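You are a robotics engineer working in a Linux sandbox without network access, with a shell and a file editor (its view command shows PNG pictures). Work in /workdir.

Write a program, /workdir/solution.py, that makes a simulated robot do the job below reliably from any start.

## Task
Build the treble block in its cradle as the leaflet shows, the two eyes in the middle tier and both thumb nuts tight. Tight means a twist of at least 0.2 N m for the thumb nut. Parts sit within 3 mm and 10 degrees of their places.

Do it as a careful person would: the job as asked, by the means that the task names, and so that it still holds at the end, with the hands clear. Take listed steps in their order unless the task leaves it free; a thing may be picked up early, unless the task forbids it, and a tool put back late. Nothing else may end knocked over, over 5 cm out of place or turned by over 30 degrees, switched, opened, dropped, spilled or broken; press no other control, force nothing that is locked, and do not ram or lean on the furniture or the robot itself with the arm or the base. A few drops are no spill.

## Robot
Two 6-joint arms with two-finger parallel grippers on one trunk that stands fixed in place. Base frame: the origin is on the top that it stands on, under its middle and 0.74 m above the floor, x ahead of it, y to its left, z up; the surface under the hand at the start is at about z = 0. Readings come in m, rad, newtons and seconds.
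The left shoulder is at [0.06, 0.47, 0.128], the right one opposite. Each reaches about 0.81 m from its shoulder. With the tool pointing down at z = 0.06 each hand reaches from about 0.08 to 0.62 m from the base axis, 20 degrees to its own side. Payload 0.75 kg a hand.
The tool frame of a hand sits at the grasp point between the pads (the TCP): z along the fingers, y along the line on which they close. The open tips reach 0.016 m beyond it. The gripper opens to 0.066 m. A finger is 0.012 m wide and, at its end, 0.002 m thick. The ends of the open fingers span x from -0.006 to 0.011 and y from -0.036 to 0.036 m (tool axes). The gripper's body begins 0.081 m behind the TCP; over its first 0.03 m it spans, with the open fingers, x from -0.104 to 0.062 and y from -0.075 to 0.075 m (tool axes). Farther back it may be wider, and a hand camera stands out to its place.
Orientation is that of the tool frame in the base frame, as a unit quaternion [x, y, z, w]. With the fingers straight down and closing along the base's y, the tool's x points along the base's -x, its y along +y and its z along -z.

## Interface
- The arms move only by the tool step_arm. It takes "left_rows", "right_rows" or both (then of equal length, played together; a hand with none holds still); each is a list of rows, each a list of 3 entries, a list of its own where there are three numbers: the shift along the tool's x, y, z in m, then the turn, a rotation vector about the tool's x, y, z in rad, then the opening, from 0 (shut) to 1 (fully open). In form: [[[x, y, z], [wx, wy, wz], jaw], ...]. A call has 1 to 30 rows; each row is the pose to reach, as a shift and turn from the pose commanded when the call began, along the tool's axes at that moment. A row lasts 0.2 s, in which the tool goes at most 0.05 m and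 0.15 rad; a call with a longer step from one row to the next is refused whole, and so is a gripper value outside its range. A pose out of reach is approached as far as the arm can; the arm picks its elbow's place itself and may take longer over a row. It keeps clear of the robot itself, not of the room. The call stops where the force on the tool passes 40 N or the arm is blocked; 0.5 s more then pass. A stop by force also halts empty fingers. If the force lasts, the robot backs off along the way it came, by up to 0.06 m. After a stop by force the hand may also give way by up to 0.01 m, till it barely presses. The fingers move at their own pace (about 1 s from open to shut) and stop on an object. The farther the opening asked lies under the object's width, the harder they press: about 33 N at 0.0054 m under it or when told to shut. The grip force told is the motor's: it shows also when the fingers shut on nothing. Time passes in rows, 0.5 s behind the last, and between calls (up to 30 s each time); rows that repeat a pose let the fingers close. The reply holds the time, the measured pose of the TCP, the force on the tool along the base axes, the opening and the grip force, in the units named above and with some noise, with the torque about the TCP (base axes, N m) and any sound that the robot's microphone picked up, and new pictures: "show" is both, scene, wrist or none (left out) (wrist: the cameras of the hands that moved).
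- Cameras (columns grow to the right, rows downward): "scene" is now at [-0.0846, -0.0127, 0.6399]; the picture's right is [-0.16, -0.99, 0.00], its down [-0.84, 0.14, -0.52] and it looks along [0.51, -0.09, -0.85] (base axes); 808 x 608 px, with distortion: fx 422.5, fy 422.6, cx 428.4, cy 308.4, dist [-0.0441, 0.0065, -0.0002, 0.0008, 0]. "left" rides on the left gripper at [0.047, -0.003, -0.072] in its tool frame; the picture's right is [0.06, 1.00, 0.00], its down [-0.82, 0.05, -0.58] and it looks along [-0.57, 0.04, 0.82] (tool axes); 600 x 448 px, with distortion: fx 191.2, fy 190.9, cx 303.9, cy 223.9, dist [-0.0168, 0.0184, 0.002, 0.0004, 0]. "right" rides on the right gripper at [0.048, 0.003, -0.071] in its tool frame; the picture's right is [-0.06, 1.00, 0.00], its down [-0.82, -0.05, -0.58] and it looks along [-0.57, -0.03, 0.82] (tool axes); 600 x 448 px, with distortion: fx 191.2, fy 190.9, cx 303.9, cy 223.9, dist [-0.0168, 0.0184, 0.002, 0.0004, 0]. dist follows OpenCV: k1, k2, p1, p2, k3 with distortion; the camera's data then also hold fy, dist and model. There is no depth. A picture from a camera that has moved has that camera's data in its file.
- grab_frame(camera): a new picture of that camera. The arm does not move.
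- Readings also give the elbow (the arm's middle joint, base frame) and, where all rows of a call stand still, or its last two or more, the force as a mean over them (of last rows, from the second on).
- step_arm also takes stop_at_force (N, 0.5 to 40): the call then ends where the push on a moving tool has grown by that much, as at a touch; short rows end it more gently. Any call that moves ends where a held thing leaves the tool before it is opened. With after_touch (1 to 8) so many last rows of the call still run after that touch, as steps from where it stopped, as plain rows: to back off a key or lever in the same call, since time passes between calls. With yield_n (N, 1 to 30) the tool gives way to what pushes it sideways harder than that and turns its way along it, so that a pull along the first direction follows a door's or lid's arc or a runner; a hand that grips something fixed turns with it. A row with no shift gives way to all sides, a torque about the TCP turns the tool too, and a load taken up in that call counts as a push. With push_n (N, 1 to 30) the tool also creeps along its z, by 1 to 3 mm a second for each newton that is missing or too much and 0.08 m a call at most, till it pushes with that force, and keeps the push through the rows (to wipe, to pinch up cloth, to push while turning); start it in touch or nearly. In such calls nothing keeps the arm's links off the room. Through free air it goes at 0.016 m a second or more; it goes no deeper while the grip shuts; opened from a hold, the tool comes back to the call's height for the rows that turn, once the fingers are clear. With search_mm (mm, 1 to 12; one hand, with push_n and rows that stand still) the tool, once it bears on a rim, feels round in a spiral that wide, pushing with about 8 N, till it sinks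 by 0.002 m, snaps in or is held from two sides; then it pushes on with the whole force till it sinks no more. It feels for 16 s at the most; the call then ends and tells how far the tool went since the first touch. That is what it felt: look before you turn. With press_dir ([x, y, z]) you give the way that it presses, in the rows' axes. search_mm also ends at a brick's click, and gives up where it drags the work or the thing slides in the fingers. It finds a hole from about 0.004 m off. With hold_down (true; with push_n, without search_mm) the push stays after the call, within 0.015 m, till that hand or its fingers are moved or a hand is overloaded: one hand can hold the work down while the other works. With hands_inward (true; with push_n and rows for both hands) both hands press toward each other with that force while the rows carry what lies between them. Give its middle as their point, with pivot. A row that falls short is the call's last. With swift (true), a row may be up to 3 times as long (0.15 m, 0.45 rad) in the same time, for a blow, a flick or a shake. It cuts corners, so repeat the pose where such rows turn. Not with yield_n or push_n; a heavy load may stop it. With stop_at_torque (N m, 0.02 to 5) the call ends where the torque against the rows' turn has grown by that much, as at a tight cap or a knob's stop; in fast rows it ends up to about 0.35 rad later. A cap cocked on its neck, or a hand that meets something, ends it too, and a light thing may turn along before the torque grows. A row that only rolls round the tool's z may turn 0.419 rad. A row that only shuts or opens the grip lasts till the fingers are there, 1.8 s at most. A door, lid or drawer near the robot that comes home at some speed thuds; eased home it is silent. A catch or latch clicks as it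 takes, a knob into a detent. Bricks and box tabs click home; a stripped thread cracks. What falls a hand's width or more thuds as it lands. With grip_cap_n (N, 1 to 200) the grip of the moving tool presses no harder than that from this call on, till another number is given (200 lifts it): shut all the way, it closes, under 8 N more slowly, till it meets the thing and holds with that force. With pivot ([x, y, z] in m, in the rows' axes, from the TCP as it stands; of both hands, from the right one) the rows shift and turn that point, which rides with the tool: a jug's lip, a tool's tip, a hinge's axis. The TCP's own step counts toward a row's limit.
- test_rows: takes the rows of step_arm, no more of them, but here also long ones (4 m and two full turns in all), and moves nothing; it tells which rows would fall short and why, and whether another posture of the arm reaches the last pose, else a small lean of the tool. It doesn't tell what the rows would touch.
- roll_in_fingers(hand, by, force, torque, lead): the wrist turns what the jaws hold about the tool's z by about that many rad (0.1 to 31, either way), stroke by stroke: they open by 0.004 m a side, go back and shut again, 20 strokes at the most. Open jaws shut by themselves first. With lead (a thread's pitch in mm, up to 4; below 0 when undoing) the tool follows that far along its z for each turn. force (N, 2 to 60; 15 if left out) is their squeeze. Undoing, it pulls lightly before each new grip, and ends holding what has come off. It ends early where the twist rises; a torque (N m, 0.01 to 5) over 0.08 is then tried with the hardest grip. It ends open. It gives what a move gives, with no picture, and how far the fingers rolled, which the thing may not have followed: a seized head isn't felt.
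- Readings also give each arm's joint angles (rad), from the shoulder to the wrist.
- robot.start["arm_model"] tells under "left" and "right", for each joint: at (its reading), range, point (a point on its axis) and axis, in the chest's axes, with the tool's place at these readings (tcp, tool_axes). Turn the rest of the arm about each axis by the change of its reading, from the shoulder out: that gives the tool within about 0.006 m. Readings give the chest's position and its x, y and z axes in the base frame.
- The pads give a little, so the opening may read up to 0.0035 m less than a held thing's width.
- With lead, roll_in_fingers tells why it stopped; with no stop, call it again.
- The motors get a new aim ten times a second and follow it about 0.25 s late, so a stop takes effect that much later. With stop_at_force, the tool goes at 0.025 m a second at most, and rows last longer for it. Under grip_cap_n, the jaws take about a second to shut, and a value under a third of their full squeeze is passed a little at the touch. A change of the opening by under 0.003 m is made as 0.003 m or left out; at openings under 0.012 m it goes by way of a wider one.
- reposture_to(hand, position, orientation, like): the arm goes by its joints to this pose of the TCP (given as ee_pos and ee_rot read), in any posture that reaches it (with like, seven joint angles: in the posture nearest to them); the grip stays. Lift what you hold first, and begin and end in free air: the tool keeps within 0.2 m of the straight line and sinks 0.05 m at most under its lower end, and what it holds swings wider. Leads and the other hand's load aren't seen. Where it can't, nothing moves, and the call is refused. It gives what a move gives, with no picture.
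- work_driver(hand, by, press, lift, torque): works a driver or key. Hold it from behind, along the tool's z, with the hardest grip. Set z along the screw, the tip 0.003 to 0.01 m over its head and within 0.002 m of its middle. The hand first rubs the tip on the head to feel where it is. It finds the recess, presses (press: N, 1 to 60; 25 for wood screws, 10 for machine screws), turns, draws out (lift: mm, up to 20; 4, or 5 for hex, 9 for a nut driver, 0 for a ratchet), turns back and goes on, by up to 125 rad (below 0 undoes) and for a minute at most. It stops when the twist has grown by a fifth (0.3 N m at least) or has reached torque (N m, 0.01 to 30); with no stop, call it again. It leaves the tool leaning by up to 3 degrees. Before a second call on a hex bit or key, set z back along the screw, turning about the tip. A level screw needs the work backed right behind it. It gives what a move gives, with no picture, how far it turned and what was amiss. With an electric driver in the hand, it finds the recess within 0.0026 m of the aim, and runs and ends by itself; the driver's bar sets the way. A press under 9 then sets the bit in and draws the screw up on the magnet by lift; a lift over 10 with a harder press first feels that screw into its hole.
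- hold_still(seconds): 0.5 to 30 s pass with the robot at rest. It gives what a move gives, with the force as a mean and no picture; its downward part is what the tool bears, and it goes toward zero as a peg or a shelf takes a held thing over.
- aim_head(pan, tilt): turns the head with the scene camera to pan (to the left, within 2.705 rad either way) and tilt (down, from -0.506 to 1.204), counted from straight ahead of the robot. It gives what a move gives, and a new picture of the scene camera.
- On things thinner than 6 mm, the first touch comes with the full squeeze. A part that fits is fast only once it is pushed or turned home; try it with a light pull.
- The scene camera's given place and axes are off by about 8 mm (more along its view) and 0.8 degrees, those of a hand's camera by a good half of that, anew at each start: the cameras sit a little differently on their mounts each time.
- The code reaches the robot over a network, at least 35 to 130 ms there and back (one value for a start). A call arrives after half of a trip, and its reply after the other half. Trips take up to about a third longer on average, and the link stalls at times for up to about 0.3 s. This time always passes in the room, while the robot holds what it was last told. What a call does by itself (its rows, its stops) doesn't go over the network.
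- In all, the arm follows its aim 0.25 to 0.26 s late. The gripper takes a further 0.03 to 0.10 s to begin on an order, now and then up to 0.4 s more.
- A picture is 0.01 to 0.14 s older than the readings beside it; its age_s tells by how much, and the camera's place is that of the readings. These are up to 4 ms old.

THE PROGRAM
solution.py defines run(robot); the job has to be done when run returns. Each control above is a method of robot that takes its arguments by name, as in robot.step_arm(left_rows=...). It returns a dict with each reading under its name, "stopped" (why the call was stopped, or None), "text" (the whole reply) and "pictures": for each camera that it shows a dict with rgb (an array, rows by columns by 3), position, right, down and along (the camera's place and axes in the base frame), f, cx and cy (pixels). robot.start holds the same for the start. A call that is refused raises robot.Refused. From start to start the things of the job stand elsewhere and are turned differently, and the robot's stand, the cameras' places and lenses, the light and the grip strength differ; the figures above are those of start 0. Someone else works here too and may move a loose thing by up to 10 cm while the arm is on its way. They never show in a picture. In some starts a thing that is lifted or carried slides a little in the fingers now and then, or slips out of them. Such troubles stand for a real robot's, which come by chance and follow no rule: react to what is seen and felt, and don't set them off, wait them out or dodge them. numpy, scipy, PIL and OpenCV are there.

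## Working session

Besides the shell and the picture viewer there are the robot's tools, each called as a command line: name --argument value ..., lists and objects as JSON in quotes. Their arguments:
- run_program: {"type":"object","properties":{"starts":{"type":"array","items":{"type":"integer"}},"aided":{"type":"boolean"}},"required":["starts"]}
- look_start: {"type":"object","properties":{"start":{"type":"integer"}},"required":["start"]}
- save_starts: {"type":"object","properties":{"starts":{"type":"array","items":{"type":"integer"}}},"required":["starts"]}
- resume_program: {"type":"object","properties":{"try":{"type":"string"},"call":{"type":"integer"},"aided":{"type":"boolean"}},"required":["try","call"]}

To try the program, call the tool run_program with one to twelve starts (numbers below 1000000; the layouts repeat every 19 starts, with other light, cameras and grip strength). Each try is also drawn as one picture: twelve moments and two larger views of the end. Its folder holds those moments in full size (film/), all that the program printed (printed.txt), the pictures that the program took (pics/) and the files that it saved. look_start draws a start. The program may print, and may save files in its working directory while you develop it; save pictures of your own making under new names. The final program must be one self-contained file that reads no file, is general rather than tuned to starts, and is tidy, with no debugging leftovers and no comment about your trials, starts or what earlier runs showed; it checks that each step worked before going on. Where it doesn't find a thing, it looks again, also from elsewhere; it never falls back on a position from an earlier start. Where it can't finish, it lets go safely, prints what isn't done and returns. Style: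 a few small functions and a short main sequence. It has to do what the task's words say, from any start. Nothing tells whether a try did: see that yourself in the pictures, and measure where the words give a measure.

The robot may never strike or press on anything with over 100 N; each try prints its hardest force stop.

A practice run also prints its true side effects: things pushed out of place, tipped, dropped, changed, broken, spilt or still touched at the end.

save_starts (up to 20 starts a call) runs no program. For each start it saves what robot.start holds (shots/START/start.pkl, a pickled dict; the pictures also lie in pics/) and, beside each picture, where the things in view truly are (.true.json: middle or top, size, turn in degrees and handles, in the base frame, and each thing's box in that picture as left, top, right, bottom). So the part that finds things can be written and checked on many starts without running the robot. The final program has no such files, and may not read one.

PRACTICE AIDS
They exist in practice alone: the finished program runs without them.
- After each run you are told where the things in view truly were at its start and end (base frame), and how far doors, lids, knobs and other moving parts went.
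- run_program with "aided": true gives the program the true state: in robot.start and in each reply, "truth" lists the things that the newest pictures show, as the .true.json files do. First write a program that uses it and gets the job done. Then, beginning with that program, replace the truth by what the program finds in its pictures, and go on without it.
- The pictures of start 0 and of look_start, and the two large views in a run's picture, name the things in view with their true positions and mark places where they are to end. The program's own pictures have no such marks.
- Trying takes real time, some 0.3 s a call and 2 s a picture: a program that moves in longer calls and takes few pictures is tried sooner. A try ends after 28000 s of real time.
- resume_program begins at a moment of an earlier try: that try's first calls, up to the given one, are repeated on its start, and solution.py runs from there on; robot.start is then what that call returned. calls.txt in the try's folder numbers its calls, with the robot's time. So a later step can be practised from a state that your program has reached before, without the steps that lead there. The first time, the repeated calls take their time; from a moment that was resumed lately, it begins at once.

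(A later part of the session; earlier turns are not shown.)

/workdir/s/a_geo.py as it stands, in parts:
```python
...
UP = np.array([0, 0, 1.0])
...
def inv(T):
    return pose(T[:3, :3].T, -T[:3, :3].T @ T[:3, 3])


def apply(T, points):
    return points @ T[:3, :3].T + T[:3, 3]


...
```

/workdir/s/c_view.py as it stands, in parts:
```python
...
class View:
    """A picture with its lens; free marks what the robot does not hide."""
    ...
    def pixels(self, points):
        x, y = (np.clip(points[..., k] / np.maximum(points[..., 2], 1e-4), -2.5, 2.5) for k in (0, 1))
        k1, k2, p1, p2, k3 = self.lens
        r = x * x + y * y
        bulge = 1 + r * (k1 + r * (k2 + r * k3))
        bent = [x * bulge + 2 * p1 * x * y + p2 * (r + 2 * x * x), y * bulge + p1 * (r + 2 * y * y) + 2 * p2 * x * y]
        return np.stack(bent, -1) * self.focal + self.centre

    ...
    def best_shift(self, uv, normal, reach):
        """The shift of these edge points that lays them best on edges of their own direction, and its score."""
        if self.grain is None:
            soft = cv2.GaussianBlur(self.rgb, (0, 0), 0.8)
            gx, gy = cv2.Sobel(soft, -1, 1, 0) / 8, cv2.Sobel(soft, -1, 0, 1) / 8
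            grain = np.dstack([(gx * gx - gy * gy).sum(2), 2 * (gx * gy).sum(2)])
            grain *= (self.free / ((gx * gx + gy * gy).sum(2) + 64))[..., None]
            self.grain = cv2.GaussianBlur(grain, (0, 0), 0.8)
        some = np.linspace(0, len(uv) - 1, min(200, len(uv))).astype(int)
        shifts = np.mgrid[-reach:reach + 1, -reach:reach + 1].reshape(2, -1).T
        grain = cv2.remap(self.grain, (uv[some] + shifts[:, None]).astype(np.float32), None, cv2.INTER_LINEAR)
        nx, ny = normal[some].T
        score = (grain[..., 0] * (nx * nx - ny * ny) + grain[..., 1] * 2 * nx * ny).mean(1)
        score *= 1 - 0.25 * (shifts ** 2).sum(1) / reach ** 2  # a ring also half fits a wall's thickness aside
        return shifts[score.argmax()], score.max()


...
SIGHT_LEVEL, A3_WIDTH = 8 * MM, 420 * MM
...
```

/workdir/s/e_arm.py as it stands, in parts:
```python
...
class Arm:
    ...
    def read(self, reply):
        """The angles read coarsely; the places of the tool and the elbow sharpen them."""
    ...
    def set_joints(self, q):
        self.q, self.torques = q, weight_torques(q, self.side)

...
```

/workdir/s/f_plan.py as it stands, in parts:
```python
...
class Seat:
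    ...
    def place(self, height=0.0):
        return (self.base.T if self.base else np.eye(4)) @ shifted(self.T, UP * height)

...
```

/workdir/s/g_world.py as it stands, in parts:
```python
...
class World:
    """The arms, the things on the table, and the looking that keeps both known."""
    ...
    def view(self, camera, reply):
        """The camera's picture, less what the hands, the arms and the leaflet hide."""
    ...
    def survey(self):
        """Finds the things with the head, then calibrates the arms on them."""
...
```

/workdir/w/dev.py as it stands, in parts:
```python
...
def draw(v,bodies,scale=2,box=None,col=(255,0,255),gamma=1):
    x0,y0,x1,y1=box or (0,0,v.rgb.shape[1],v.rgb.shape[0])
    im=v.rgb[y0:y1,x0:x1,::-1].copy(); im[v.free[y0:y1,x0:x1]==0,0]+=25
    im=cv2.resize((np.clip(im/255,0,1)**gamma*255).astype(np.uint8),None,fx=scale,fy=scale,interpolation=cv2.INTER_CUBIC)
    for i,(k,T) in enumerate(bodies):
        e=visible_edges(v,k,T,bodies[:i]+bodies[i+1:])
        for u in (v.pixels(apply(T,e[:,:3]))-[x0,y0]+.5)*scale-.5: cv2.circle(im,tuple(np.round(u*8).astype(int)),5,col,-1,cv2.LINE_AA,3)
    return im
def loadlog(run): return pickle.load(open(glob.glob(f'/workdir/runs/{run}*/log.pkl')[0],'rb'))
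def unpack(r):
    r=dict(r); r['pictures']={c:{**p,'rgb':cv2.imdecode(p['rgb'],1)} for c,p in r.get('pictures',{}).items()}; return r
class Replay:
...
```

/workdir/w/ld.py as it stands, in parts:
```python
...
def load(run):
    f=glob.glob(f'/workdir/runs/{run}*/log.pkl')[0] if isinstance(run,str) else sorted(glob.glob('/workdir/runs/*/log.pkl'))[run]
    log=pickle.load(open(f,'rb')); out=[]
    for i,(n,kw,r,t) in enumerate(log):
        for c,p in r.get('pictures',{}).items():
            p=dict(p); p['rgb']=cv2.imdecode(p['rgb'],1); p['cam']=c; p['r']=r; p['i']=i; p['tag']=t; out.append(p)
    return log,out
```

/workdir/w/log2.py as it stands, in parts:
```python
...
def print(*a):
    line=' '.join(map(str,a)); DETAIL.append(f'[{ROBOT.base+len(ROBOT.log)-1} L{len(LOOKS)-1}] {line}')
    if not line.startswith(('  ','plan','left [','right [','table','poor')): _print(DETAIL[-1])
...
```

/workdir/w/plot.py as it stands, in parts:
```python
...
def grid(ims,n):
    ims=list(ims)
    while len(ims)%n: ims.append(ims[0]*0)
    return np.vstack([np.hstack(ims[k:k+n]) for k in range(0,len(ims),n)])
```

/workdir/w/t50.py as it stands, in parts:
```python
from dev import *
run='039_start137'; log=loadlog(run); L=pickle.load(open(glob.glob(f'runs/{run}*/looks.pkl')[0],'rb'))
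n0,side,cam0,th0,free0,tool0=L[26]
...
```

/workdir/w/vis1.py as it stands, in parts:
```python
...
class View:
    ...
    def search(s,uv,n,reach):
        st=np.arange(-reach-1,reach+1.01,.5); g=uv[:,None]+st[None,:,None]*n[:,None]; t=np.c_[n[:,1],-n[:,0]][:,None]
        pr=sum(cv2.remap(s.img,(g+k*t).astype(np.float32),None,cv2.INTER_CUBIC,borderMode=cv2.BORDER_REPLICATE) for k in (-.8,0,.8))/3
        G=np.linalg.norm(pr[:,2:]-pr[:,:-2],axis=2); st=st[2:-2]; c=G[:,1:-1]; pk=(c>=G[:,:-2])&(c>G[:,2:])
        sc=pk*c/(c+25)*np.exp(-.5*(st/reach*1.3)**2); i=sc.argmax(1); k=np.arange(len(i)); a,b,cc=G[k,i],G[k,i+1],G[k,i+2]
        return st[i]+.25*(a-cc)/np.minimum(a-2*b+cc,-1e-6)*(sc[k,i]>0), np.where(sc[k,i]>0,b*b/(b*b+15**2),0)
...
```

```bash
cd /workdir; for s in 47 41; do echo == $s; grep -v "^\S* \S*   \|TRUTH\|left \[\|right \[" runs/041_start$s/detail.txt | cut -c1-190 | head -75; done
```

```text
== 47
[7 L-1] table [ 0.002 -0.648  0.758  0.629] [ 0.552 -0.228  0.552  0.192] []
[33 L-1] poor left 0.21 0.30 0.66
[33 L-1] poor left 0.23 0.92 0.82 0.85 0.44 0.97
[33 L-1] poor left 0.16 0.76 0.41 0.67 0.50 0.34 0.30 0.53
[33 L-1] poor left 0.36 0.66 0.99 0.52 0.76 0.44 0.42 0.33 0.46
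[33 L-1] poor left 0.25 0.39 0.36 0.40 0.49 0.24 0.15
[33 L-1] poor left 0.20 0.84 0.41 0.94 0.83 0.75
[33 L-1] poor left 0.10 0.57 0.25 0.00
[33 L-1] poor left 0.44 0.25 0.69
[35 L-1] DRILL nut 0 0.06
[38 L0] FAIL the nut is not where it was
[42 L0] DRILL nut 45 0.05
[50 L2] PRACTICE DROP nut [ 0.423 -0.402  0.035] 45
[58 L3] examine nut [ 0.309 -0.289  0.008] 3
[61 L5] fit nut 1.43 (array([ 0.309, -0.289,  0.   ]), 'tilt 0')
[61 L5] examine nut [ 0.391 -0.428  0.008] 3
[63 L7] fit nut 1.32 (array([ 0.394, -0.431,  0.014]), 'tilt 178')
[63 L7] plan righting nut 15.3 right w 25 tilt 178 -> 103 take 0.3
[73 L10] examine nut [ 0.431 -0.362  0.008] 3
[75 L12] fit nut 1.48 (array([ 0.432, -0.361,  0.   ]), 'tilt 0')
[75 L12] DRILL nut 75 0.05
[82 L14] PRACTICE DROP nut [ 0.193 -0.099  0.068] 75
[91 L15] examine nut [ 0.206 -0.097  0.008] 3
[94 L17] fit nut 1.38 (array([ 0.207, -0.097,  0.   ]), 'tilt 0')
[94 L17] DRILL nut 30 0.13
[100 L19] PRACTICE DROP nut [ 0.421 -0.392  0.112] 30
[105 L20] examine nut [ 0.373 -0.394  0.008] 3
[107 L22] fit nut 1.32 (array([ 0.373, -0.394,  0.013]), 'tilt 177')
[107 L22] plan righting nut 15.5 right w 25 tilt 177 -> 102 take 0.5
[118 L25] examine nut [ 0.44  -0.358  0.008] 3
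[120 L27] fit nut 1.48 (array([ 0.44 , -0.357,  0.   ]), 'tilt 0')
[120 L27] DRILL nut 90 0.06
[128 L29] PRACTICE DROP nut [ 0.193 -0.094  0.093] 90
[137 L30] examine nut [ 0.199 -0.086  0.008] 3
[140 L32] fit nut 1.37 (array([ 0.199, -0.086,  0.   ]), 'tilt 0')
[140 L32] DRILL nut 60 0.1
[147 L34] PRACTICE DROP nut [ 0.442 -0.378  0.09 ] 60
[152 L35] examine nut [ 0.471 -0.337  0.008] 3
[155 L37] fit nut 1.33 (array([ 0.474, -0.334,  0.013]), 'tilt 179')
[155 L37] plan righting nut 15.9 right w 25 tilt 179 -> 104 take 1.1
[168 L40] examine nut [ 0.29  -0.195  0.008] 3
[171 L42] fit nut 1.26 (array([ 0.297, -0.194,  0.012]), 'tilt 91')
[171 L42] plan righting nut 3.8 right w 25 tilt 91 -> 16 take 1.2
[185 L45] examine nut [ 0.29  -0.195  0.008] 3
[188 L47] fit nut 1.38 (array([ 0.29 , -0.195,  0.   ]), 'tilt 0')
[188 L47] DRILL strapped cheek 60 0.1
[198 L49] PRACTICE DROP strapped cheek [0.278 0.147 0.087] 60
[207 L50] examine strapped cheek [0.324 0.139 0.008] 3
[210 L52] fit strapped cheek 1.18 (array([0.324, 0.139, 0.   ]), 'tilt 0')
[210 L52] DRILL bolted cheek 0 0.13
[217 L54] PRACTICE DROP bolted cheek [0.353 0.226 0.043] 0
[222 L55] examine bolted cheek [0.354 0.226 0.008] 3
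[224 L57] fit bolted cheek 1.18 (array([0.354, 0.226, 0.   ]), 'tilt 0')
[224 L57] DRILL bolted cheek 25 0.13
[230 L59] PRACTICE DROP bolted cheek [0.331 0.257 0.051] 25
[238 L60] examine bolted cheek [0.329 0.259 0.008] 3
[241 L62] fit bolted cheek 1.16 (array([0.329, 0.258, 0.   ]), 'tilt 0')
== 41
[7 L-1] table [ 0.002 -0.643  0.788  0.628] [ 0.594 -0.218  0.594  0.202] []
[35 L-1] DRILL nut 0 0.06
[42 L1] PRACTICE DROP nut [ 0.264 -0.15   0.038] 0
[47 L2] examine nut [ 0.294 -0.163  0.008] 3
[49 L4] fit nut 1.33 (array([ 0.295, -0.162,  0.013]), 'tilt 176')
[49 L4] plan righting nut 15.1 right w 25 tilt 176 -> 101 take 0.3
[56 L9] T the fingers do not get round the nut
[58 L10] plan righting nut 15.8 left w 25 tilt 178 -> 103 take 1.1
[72 L13] examine nut [0.421 0.383 0.008] 3
[74 L15] fit nut 1.44 (array([0.422, 0.383, 0.   ]), 'tilt 0')
[74 L15] DRILL nut 45 0.05
[82 L17] PRACTICE DROP nut [ 0.252 -0.157  0.037] 45
[87 L18] examine nut [ 0.221 -0.182  0.008] 3
[90 L20] fit nut 1.32 (array([ 0.22 , -0.183,  0.014]), 'tilt 178')
[90 L20] plan righting nut 15.4 right w 25 tilt 178 -> 103 take 0.8
[100 L23] examine nut [ 0.325 -0.203  0.008] 3
[102 L25] fit nut 1.41 (array([ 0.325, -0.203,  0.   ]), 'tilt 0')
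[102 L25] DRILL nut 75 0.05
[112 L27] PRACTICE DROP nut [0.418 0.309 0.063] 75
[121 L28] examine nut [0.431 0.312 0.008] 3
[124 L30] fit nut 1.39 (array([0.431, 0.313, 0.   ]), 'tilt 0')
[124 L30] DRILL nut 30 0.13
[133 L32] PRACTICE DROP nut [ 0.259 -0.157  0.113] 30
[138 L33] examine nut [ 0.217 -0.169  0.008] 3
[140 L35] fit nut 1.31 (array([ 0.216, -0.169,  0.013]), 'tilt 177')
[140 L35] plan righting nut 15.3 right w 25 tilt 177 -> 102 take 0.3
[151 L38] examine nut [ 0.19  -0.091  0.008] 3
[154 L40] fit nut 1.45 (array([ 0.19, -0.09,  0.  ]), 'tilt 0')
[154 L40] DRILL nut 90 0.06
[164 L42] PRACTICE DROP nut [0.409 0.319 0.09 ] 90
[172 L43] examine nut [0.392 0.279 0.008] 3
[175 L45] fit nut 1.31 (array([0.396, 0.281, 0.013]), 'tilt 178')
[175 L45] plan righting nut 15.7 left w 25 tilt 178 -> 103 take 1.0
[185 L48] examine nut [0.429 0.377 0.008] 3
[187 L50] fit nut 1.43 (array([0.429, 0.377, 0.   ]), 'tilt 0')
[187 L50] DRILL nut 60 0.1
[197 L52] FAIL the right arm was held up: stopped in row 13 (right hand): the held thing left the tool; the commanded pose is now the measured one
[201 L52] DRILL strapped cheek 60 0.1
[211 L54] PRACTICE DROP strapped cheek [0.405 0.288 0.088] 60
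[225 L61] examine strapped cheek [0.405 0.243 0.008] 3
[228 L63] fit strapped cheek 1.36 (array([0.408, 0.235, 0.011]), 'tilt 23')
[228 L63] DRILL bolted cheek 0 0.13
[236 L65] PRACTICE DROP bolted cheek [0.157 0.106 0.044] 0
[241 L66] examine bolted cheek [0.164 0.101 0.008] 3
[243 L68] fit bolted cheek 1.26 (array([0.164, 0.101, 0.   ]), 'tilt 0')
[243 L68] DRILL bolted cheek 25 0.13
[249 L70] PRACTICE DROP bolted cheek [0.154 0.144 0.051] 25
[257 L71] examine bolted cheek [0.147 0.169 0.008] 3
[260 L73] fit bolted cheek 0.00 False
[262 L74] fit bolted cheek 0.00 False
[267 L78] gone [('wooden spacer', array([0.157, 0.223]), 0)]
[267 L78] examine wooden spacer [0.155 0.231 0.008] 3
[269 L80] fit wooden spacer 1.09 (array([0.155, 0.232, 0.   ]), 'tilt 0')
[290 L98] examine bolted cheek [0.145 0.201 0.024] 3
[295 L100] fit bolted cheek 0.00 False
[297 L101] fit bolted cheek 0.00 False
[297 L101] examine bolted cheek [0.159 0.186 0.008] 3
[299 L103] fit bolted cheek 0.00 False
[301 L104] fit bolted cheek 0.00 False
[301 L104] examine bolted cheek [0.145 0.14  0.008] 3
[303 L106] fit bolted cheek 0.00 False
[305 L107] fit bolted cheek 0.00 False
[308 L107] examine bolted cheek [0.152 0.171 0.008] 3
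[311 L109] fit bolted cheek 0.00 False
[313 L110] fit bolted cheek 0.00 False
[338 L132] examine bolted cheek [0.137 0.191 0.008] 3
[343 L134] fit bolted cheek 0.00 False
[345 L135] fit bolted cheek 0.00 False
[345 L135] examine bolted cheek [0.145 0.14  0.008] 3
[347 L137] fit bolted cheek 0.00 False
[349 L138] fit bolted cheek 0.00 False
[349 L138] examine bolted cheek [0.131 0.168 0.008] 3
[351 L140] fit bolted cheek 0.00 False
[353 L141] fit bolted cheek 0.00 False
[353 L141] FAIL no bolted cheek was found
```

```bash
cd /workdir && cat > w/t52.py <<'E'
from dev import *
ims=[]
for run,idx in (('041_start47',(7,12,22,27,37,42,47)),('041_start41',(4,15,20,25,35,40,45))):
    log=loadlog(run); L=pickle.load(open(glob.glob(f'runs/{run}*/looks.pkl')[0],'rb'))
    lines=open(f'runs/{run}/detail.txt').read().split('\n')
    import re
    for i in idx:
        l=[l for l in lines if f'L{i}] fit nut' in l][0]; p=np.array([float(x) for x in re.search(r'array\(\[(.*?)\]',l)[1].split(',')])
        n,side,cam,th,free,tool=L[i]; v=View(unpack(log[n][2])['pictures'][side])
        u=v.pixels(apply(inv(cam),np.r_[p[:2],.007])).astype(int)
        im=draw(v,[],4,(u[0]-30,u[1]-30,u[0]+30,u[1]+30),gamma=.7); cv2.putText(im,f'{run[-2:]} L{i} {l[-11:]}',(3,15),0,.5,(0,255,255),1); ims.append(im)
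cv2.imwrite('w/a.png',grid(ims,7))
E
python3 w/t52.py; grep -h "poor\|left \[\|right \[" runs/033_start47/detail.txt runs/041_start47/detail.txt | cut -c1-220; grep -c poor runs/0[34]*/detail.txt | grep -v ":0"
```

```text
[33 L-1] left [-0.7  4.1 -7.5 25.5  3.6 -3.8] [ 0.  -0.5  0.7 -0.4 -4.2  0. ] [-1.1  1.8  0.1  1.7  4.   1.4] [ 0.2 -0.  -0.   1.9  0.3  1.7] [-0.9  2.   5.6 -5.5 -2.  -1.4]
[33 L-1] right [  4.7   2.   -3.2  21.3 -39.7  95.2] [ 0.  -0.2  0.7 -1.3  0.1  0. ] [-1.3 -1.7  0.2 -2.9 -0.4 -1.6] [ 0.   0.1 -0.1 -2.   0.4 -0.5] [ 3.5 -0.9 -7.5  8.4  0.5  1.9]
[33 L-1] poor left 0.21 0.30 0.66
[33 L-1] poor left 0.23 0.92 0.82 0.85 0.44 0.97
[33 L-1] poor left 0.16 0.76 0.41 0.67 0.50 0.34 0.30 0.53
[33 L-1] poor left 0.36 0.66 0.99 0.52 0.76 0.44 0.42 0.33 0.46
[33 L-1] poor left 0.25 0.39 0.36 0.40 0.49 0.24 0.15
[33 L-1] poor left 0.20 0.84 0.41 0.94 0.83 0.75
[33 L-1] poor left 0.10 0.57 0.25 0.00
[33 L-1] poor left 0.44 0.25 0.69
[33 L-1] left [ -8.1   7.2   5.6  34.8   9.9 -11.5] [  0.   -1.1  -3.9  -6.2 -26.1   0. ] [-1.4  1.9  3.   2.9 13.4  1.6] [ 0.  -0.3  0.7 -2.4 -0.1  2.7] [-2.6  4.3  4.6 -1.7  4.8  3. ]
[33 L-1] right [  4.6   3.2  -1.4  21.4 -39.7  95.3] [ 0.  -0.3  0.1 -2.4  1.4  0. ] [-1.2 -2.   0.8 -2.5 -0.8 -1.5] [ 0.   0.   0.  -1.1  0.9  0.6] [ 3.3 -1.2 -7.4  7.   0.3  2. ]
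runs/037_start128/detail.txt:3
runs/037_start130/detail.txt:2
runs/037_start132/detail.txt:1
runs/039_start151/detail.txt:1
runs/040_start141/detail.txt:1
runs/041_start47/detail.txt:8
```

View /workdir/w/a.png

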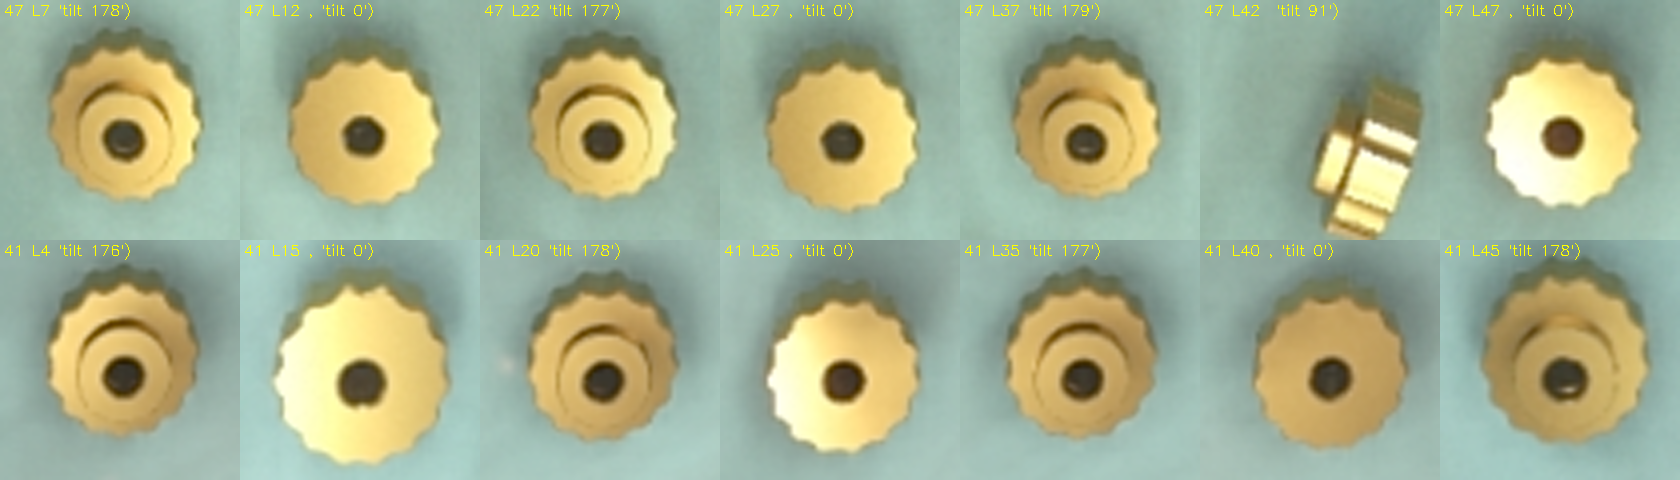

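```bash
cd /workdir && cat > w/t53.py <<'E'
"""replay a survey offline: t53.py RUN [noprior]"""
from dev import *
if 'noprior' in sys.argv:
    exec(compile(open('w/src').read().replace('score *= 1 - 0.25','score *= 1 - 0.0'),'src','exec'))
World.debug=lambda *a:None; World.recount=lambda s:None
pin=World.pin_down
def pin_down(s,view,camera):
    sp=pin(s,view,camera); 
    if '-v' in sys.argv: print(camera.name,len(sp),[(t.kind[:4],(uv-view.pixels(apply(inv(camera.place())@t.T,UP*SIGHT_LEVEL))).round(0).tolist()) for t,uv in sp])
    return sp
World.pin_down=pin_down
cal=World.calibrate
def calibrate(s,shots,reach):
    if '-v' in sys.argv:
        for a in s.arms: print('before',reach,a.side,*[(e.value*1e3).round(1) for e in a.errors])
    cal(s,shots,reach)
World.calibrate=calibrate
r=Replay(sys.argv[1]); w=World(r); w.survey()
E
python3 w/t53.py 041_start47 -v | cut -c1-260; echo; python3 w/t53.py 041_start47 noprior | cut -c1-220
```

```text
table [ 0.002 -0.648  0.758  0.629] [ 0.552 -0.228  0.552  0.192] []
left 0 []
left 1 [('wood', [-10.0, -21.0])]
left 5 [('wood', [6.0, -3.0]), ('wood', [8.0, -4.0]), ('crad', [3.0, -1.0]), ('larg', [10.0, -3.0]), ('bolt', [4.0, -1.0])]
left 6 [('wood', [0.0, 0.0]), ('wood', [-0.0, 0.0]), ('crad', [-0.0, -1.0]), ('larg', [-0.0, -0.0]), ('stra', [-0.0, -0.0]), ('smal', [-0.0, -0.0])]
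left 8 [('wood', [0.0, 1.0]), ('shea', [1.0, 1.0]), ('smal', [-0.0, 1.0]), ('part', [3.0, 0.0]), ('crad', [0.0, 0.0]), ('wood', [1.0, 1.0]), ('bolt', [-0.0, -0.0]), ('bush', [-0.0, 2.0])]
left 5 [('wood', [1.0, -1.0]), ('wood', [-0.0, -1.0]), ('crad', [-0.0, -2.0]), ('larg', [-1.0, -1.0]), ('bush', [-0.0, -1.0])]
left 6 [('crad', [0.0, 0.0]), ('wood', [2.0, -1.0]), ('part', [0.0, 1.0]), ('wood', [0.0, 0.0]), ('bolt', [0.0, -0.0]), ('shea', [0.0, 1.0])]
left 3 [('crad', [0.0, -2.0]), ('wood', [-2.0, -4.0]), ('shea', [-0.0, -2.0])]
left 4 [('crad', [1.0, -0.0]), ('shea', [0.0, -0.0]), ('shea', [0.0, -1.0]), ('stra', [1.0, -0.0])]
left 4 [('wood', [-0.0, 0.0]), ('wood', [0.0, 0.0]), ('stra', [0.0, 0.0]), ('bush', [0.0, 1.0])]
left 1 [('larg', [0.0, 0.0])]
right 2 [('nut', [-14.0, -6.0]), ('part', [-11.0, -21.0])]
right 3 [('part', [-3.0, -5.0]), ('part', [-3.0, -5.0]), ('shea', [-3.0, -1.0])]
right 6 [('shea', [4.0, 3.0]), ('part', [4.0, 0.0]), ('nut', [9.0, -1.0]), ('crad', [1.0, -0.0]), ('bush', [6.0, 3.0]), ('shea', [3.0, 2.0])]
right 6 [('nut', [-5.0, 2.0]), ('shea', [-5.0, 2.0]), ('shea', [-5.0, 1.0]), ('crad', [-4.0, 0.0]), ('nut', [-3.0, 0.0]), ('shea', [-6.0, 3.0])]
right 7 [('wood', [0.0, 2.0]), ('shea', [1.0, 3.0]), ('stra', [-0.0, 2.0]), ('part', [-0.0, 1.0]), ('crad', [-0.0, 1.0]), ('shea', [0.0, 2.0]), ('bush', [0.0, 3.0])]
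right 6 [('nut', [-0.0, 0.0]), ('crad', [-0.0, 0.0]), ('wood', [-1.0, 0.0]), ('shea', [0.0, 1.0]), ('bush', [-0.0, 0.0]), ('part', [-0.0, 1.0])]
right 5 [('crad', [0.0, -1.0]), ('wood', [0.0, -1.0]), ('part', [1.0, -0.0]), ('bush', [1.0, 0.0]), ('bolt', [1.0, -1.0])]
right 3 [('crad', [-1.0, 1.0]), ('smal', [-2.0, 2.0]), ('wood', [-0.0, 1.0])]
right 5 [('crad', [0.0, -0.0]), ('shea', [1.0, -0.0]), ('shea', [1.0, -1.0]), ('stra', [0.0, 0.0]), ('smal', [-7.0, -3.0])]
right 8 [('nut', [0.0, -0.0]), ('part', [1.0, 1.0]), ('nut', [0.0, 0.0]), ('shea', [0.0, 1.0]), ('shea', [0.0, 1.0]), ('wood', [-0.0, 1.0]), ('bush', [-0.0, 1.0]), ('part', [1.0, 1.0])]
right 4 [('nut', [-1.0, 1.0]), ('part', [-1.0, 1.0]), ('part', [-0.0, 0.0]), ('bush', [-1.0, 0.0])]
before 5 left [-0.1 -0.5  4.5 25.2 -0.6 -4.2] [ 0.  -0.3 -0.1  1.5 -3.1  0. ] [-0.6  1.  -0.4 -0.5  0.2  0.7] [ 0. -0. -0.  0.  0. -0.] [-1.   2.9  5.2 -3.1 -1.7 -1.1]
before 5 right [  6.5  -1.4  -1.8  20.8 -34.4  96.1] [ 0.  -0.1  0.1 -0.6  1.9  0. ] [-0.9 -0.8  0.4 -0.   0.  -1. ] [ 0.   0.   0.  -0.3  0.2 -0.1] [ 3.4 -2.5 -6.6  3.6  0.8  2.2]
before 3 left [ -4.1  -5.5  14.2  31.5   4.8 -11.6] [ 0.   0.  -3.6  3.5 -7.4  0. ] [-1.1  1.1  0.1 -1.1  7.7  1.2] [ 0.2  0.3 -0.3  1.8  1.3 -1.2] [-2.   2.1  5.  -5.4  0.1  0.1]
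before 3 right [  6.    2.8  -2.1  21.3 -38.7  95.3] [ 0.  -0.2  0.1 -1.3  1.3  0. ] [-1.2 -1.3  0.9 -1.9 -0.3 -1.4] [ 0.  -0.   0.  -1.3  0.8 -0.2] [ 3.3 -1.2 -7.3  7.2  0.3  1.9]
poor left 0.21 0.30 0.66
poor left 0.23 0.92 0.82 0.85 0.44 0.97
poor left 0.16 0.76 0.41 0.67 0.50 0.34 0.30 0.53
poor left 0.36 0.66 0.99 0.52 0.76 0.44 0.42 0.33 0.46
poor left 0.25 0.39 0.36 0.40 0.49 0.24 0.15
poor left 0.20 0.84 0.41 0.94 0.83 0.75
poor left 0.10 0.57 0.25 0.00
poor left 0.44 0.25 0.69
left [ -8.1   7.2   5.6  34.8   9.9 -11.5] [  0.   -1.1  -3.9  -6.2 -26.1   0. ] [-1.4  1.9  3.   2.9 13.4  1.6] [ 0.  -0.3  0.7 -2.4 -0.1  2.7] [-2.6  4.3  4.6 -1.7  4.8  3. ]
right [  4.6   3.2  -1.4  21.4 -39.7  95.3] [ 0.  -0.3  0.1 -2.4  1.4  0. ] [-1.2 -2.   0.8 -2.5 -0.8 -1.5] [ 0.   0.   0.  -1.1  0.9  0.6] [ 3.3 -1.2 -7.4  7.   0.3  2. ]

table [ 0.002 -0.648  0.758  0.629] [ 0.552 -0.228  0.552  0.192] []
poor left 0.21 0.30 0.66
poor left 0.22 0.91 0.83 0.87 0.46 0.97
poor left 0.80 0.86 0.40 0.98 0.60 0.90 0.35 0.85
poor left 0.44 0.25 0.84
left [-4.4  4.   9.3 30.3  4.4 -7.6] [  0.   -0.6  -4.4  -4.8 -14.7   0. ] [-1.4  2.3 -0.4  2.7  9.7  1.7] [-0.2 -0.2  0.7 -3.2 -1.   2.1] [-1.3  2.8  4.7 -5.  -0.4 -0.5]
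right [  4.4   3.3  -2.2  21.4 -39.2  95.3] [ 0.  -0.3  0.2 -2.   1.1  0. ] [-1.1 -2.1  0.8 -2.4 -0.4 -1.4] [ 0.  -0.   0.  -1.4  0.7 -0. ] [ 3.3 -1.2 -7.3  7.3  0.3  2. ]
```

```bash
cd /workdir && cat > w/t54.py <<'E'
"""draw the survey's shots with the rough calibration: t54.py RUN idx..."""
from dev import *
World.debug=lambda *a:None; World.recount=lambda s:None
class Done(Exception): pass
def calibrate(s,shots,reach):
    ims=[]
    for i in map(int,sys.argv[2:]):
        camera,view,q=shots[i]; camera.arm.set_joints(q)
        ims.append(draw(view,[(t.kind,inv(camera.place())@t.T) for t in s.things if np.linalg.norm(t.T[:3,3]-camera.place()[:3,3])<.45],1.4,None,gamma=.7))
    cv2.imwrite('w/a.png',grid(ims,2)); raise Done
World.calibrate=calibrate
r=Replay(sys.argv[1]); w=World(r)
try: w.survey()
except Done: pass
print([(i,l[0],{c:p['age_s'] for c,p in l[2]['pictures'].items()}) for i,l in enumerate(r.log[:14])])
E
python3 w/t54.py 041_start47 1 2 3 4
```

```text
table [ 0.002 -0.648  0.758  0.629] [ 0.552 -0.228  0.552  0.192] []
[(0, 'start', {'scene': 0.043, 'right': 0.033, 'left': 0.021}), (1, 'reposture_to', {}), (2, 'reposture_to', {}), (3, 'step_arm', {}), (4, 'step_arm', {}), (5, 'step_arm', {}), (6, 'step_arm', {}), (7, 'aim_head', {'scene': 0.02}), (8, 'step_arm', {'left': 0.021}), (9, 'step_arm', {'left': 0.042}), (10, 'step_arm', {'left': 0.048}), (11, 'step_arm', {'left': 0.026}), (12, 'step_arm', {'left': 0.022}), (13, 'step_arm', {'left': 0.03})]
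```

View /workdir/w/a.png

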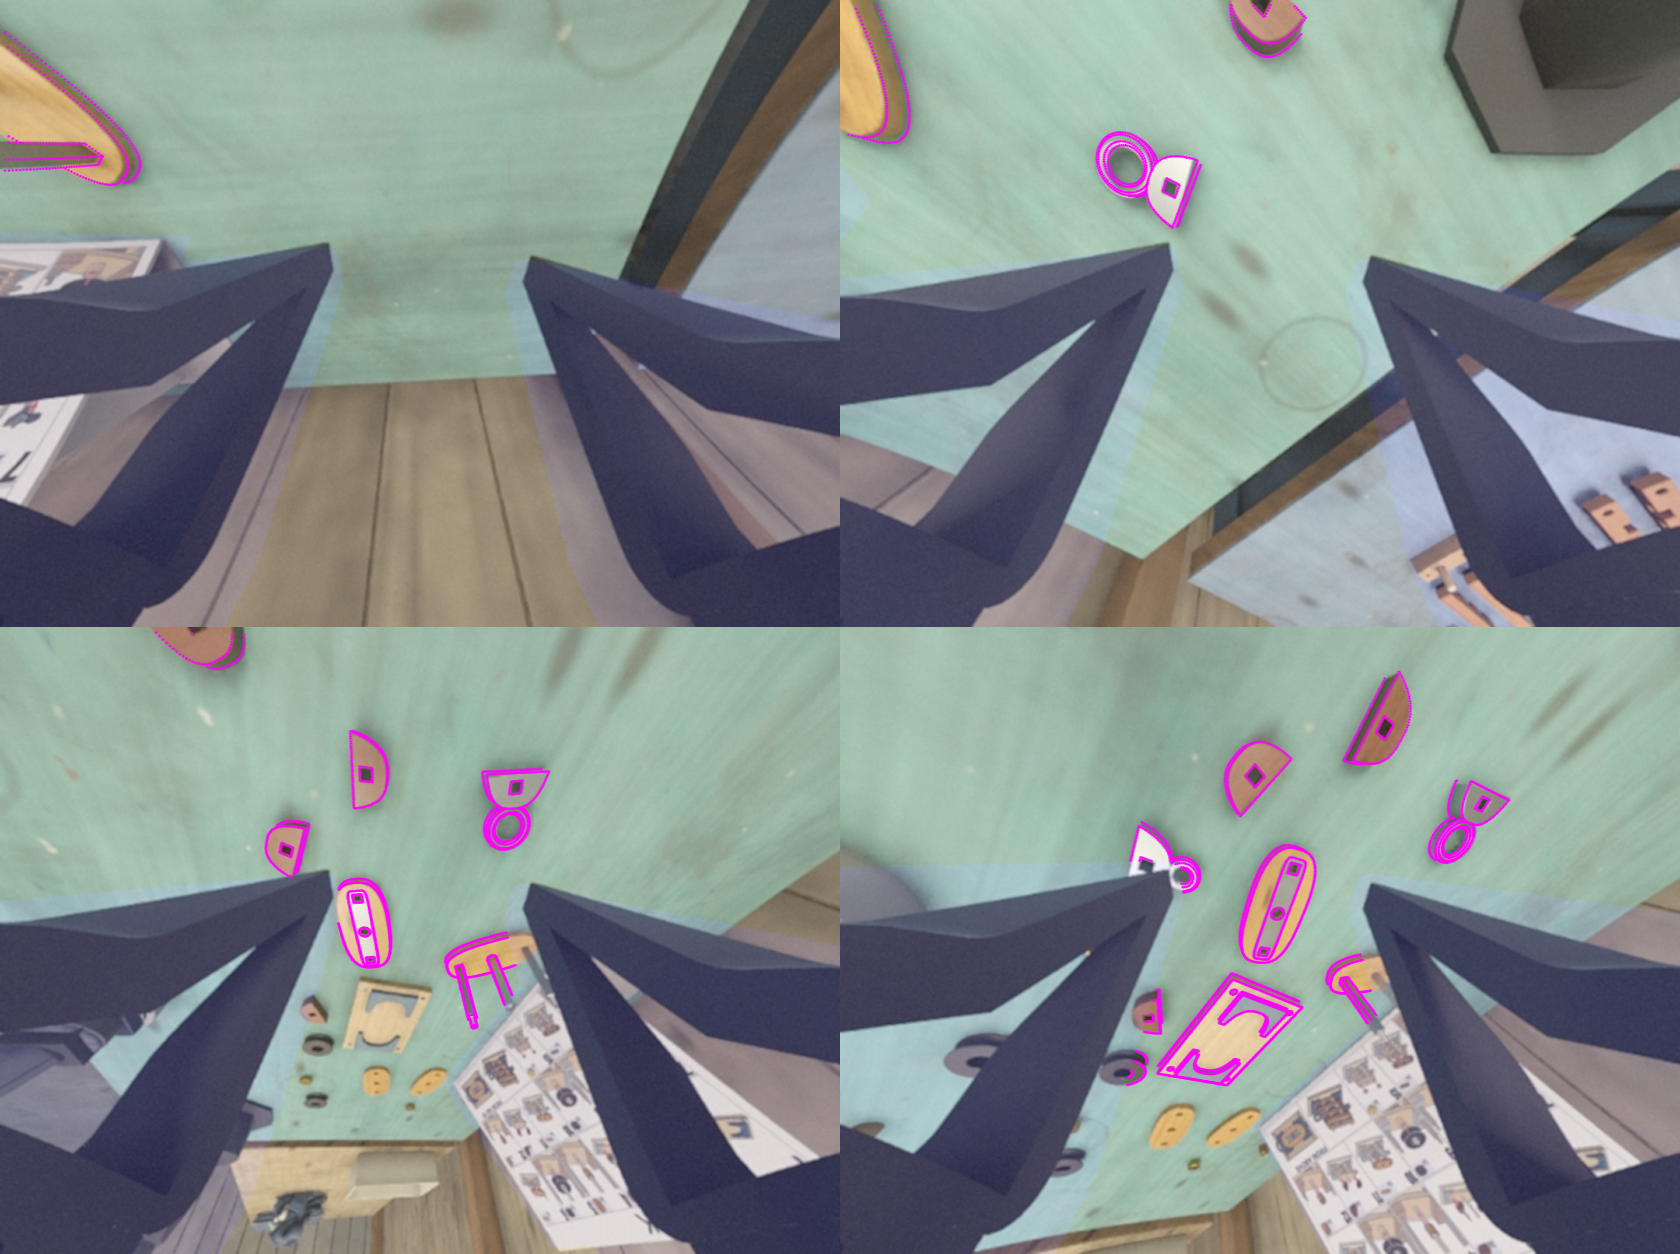

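```bash
cd /workdir && cat mk && cat w/t53.py && wc -l s/*.py && grep -n "def calibrate" -A75 s/g_world.py
```

```text
#!/bin/bash
cd /workdir
if [ "$1" = final ]; then cat s/[a-z]_*.py | grep -v '#DBG' > solution.py
else cat s/[a-z]_*.py w/log2.py > solution.py; fi
if [ "$1" = from ]; then python3 - "$2" "$3" <<'P'
import sys,glob,pickle,base64,zlib
d=glob.glob(f'runs/{sys.argv[1]}*/states.pkl')[0]; n,blob=pickle.load(open(d,'rb'))[int(sys.argv[2])]
open('solution.py','a').write(f"import base64,zlib\nRESUME=({n},zlib.decompress(base64.b64decode({base64.b64encode(zlib.compress(blob))!r}))); RESUME_STEP={sys.argv[2]}\n")
print(d.split('/')[1],'call',n)
P
fi
[ -n "$X" ] && echo "$X" >> solution.py
python3 -m py_compile solution.py
"""replay a survey offline: t53.py RUN [noprior]"""
from dev import *
if 'noprior' in sys.argv:
    exec(compile(open('w/src').read().replace('score *= 1 - 0.25','score *= 1 - 0.0'),'src','exec'))
World.debug=lambda *a:None; World.recount=lambda s:None
pin=World.pin_down
def pin_down(s,view,camera):
    sp=pin(s,view,camera); 
    if '-v' in sys.argv: print(camera.name,len(sp),[(t.kind[:4],(uv-view.pixels(apply(inv(camera.place())@t.T,UP*SIGHT_LEVEL))).round(0).tolist()) for t,uv in sp])
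    return sp
World.pin_down=pin_down
cal=World.calibrate
def calibrate(s,shots,reach):
    if '-v' in sys.argv:
        for a in s.arms: print('before',reach,a.side,*[(e.value*1e3).round(1) for e in a.errors])
    cal(s,shots,reach)
World.calibrate=calibrate
r=Replay(sys.argv[1]); w=World(r); w.survey()
  155 s/a_geo.py
  146 s/b_shapes.py
  289 s/c_view.py
  109 s/d_belief.py
  205 s/e_arm.py
  218 s/f_plan.py
  373 s/g_world.py
  402 s/h_work.py
   24 s/z_main.py
 1921 total
357:    def calibrate(self, shots, reach):
358-        """Goes through the pictures anew, by their edges, starting from what they have given so far."""
359-        for error in self.errors:
360-            self.belief.doubt(error, error.sigma)
361-        for thing in self.things:
362-            self.belief.doubt(thing, LYING)
363-        now = [arm.q for arm in self.arms]
364-        for camera, view, q in shots:
365-            if camera.arm:
366-                camera.arm.set_joints(q)
367-                self.drift(camera.arm)
368-            shares = self.track(view, camera, self.things, reach)
369-            print("poor", camera.name, " ".join(f"{s:.2f}" for s in shares.values())) if reach < 4 and np.mean(list(shares.values())) < 0.75 else 0  #DBG
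370-        for arm, q in zip(self.arms, now):
371-            arm.set_joints(q)
372-            reach < 4 and print(arm.side, *[(e.value * 1e3).round(1) for e in arm.errors])  #DBG
373-
```

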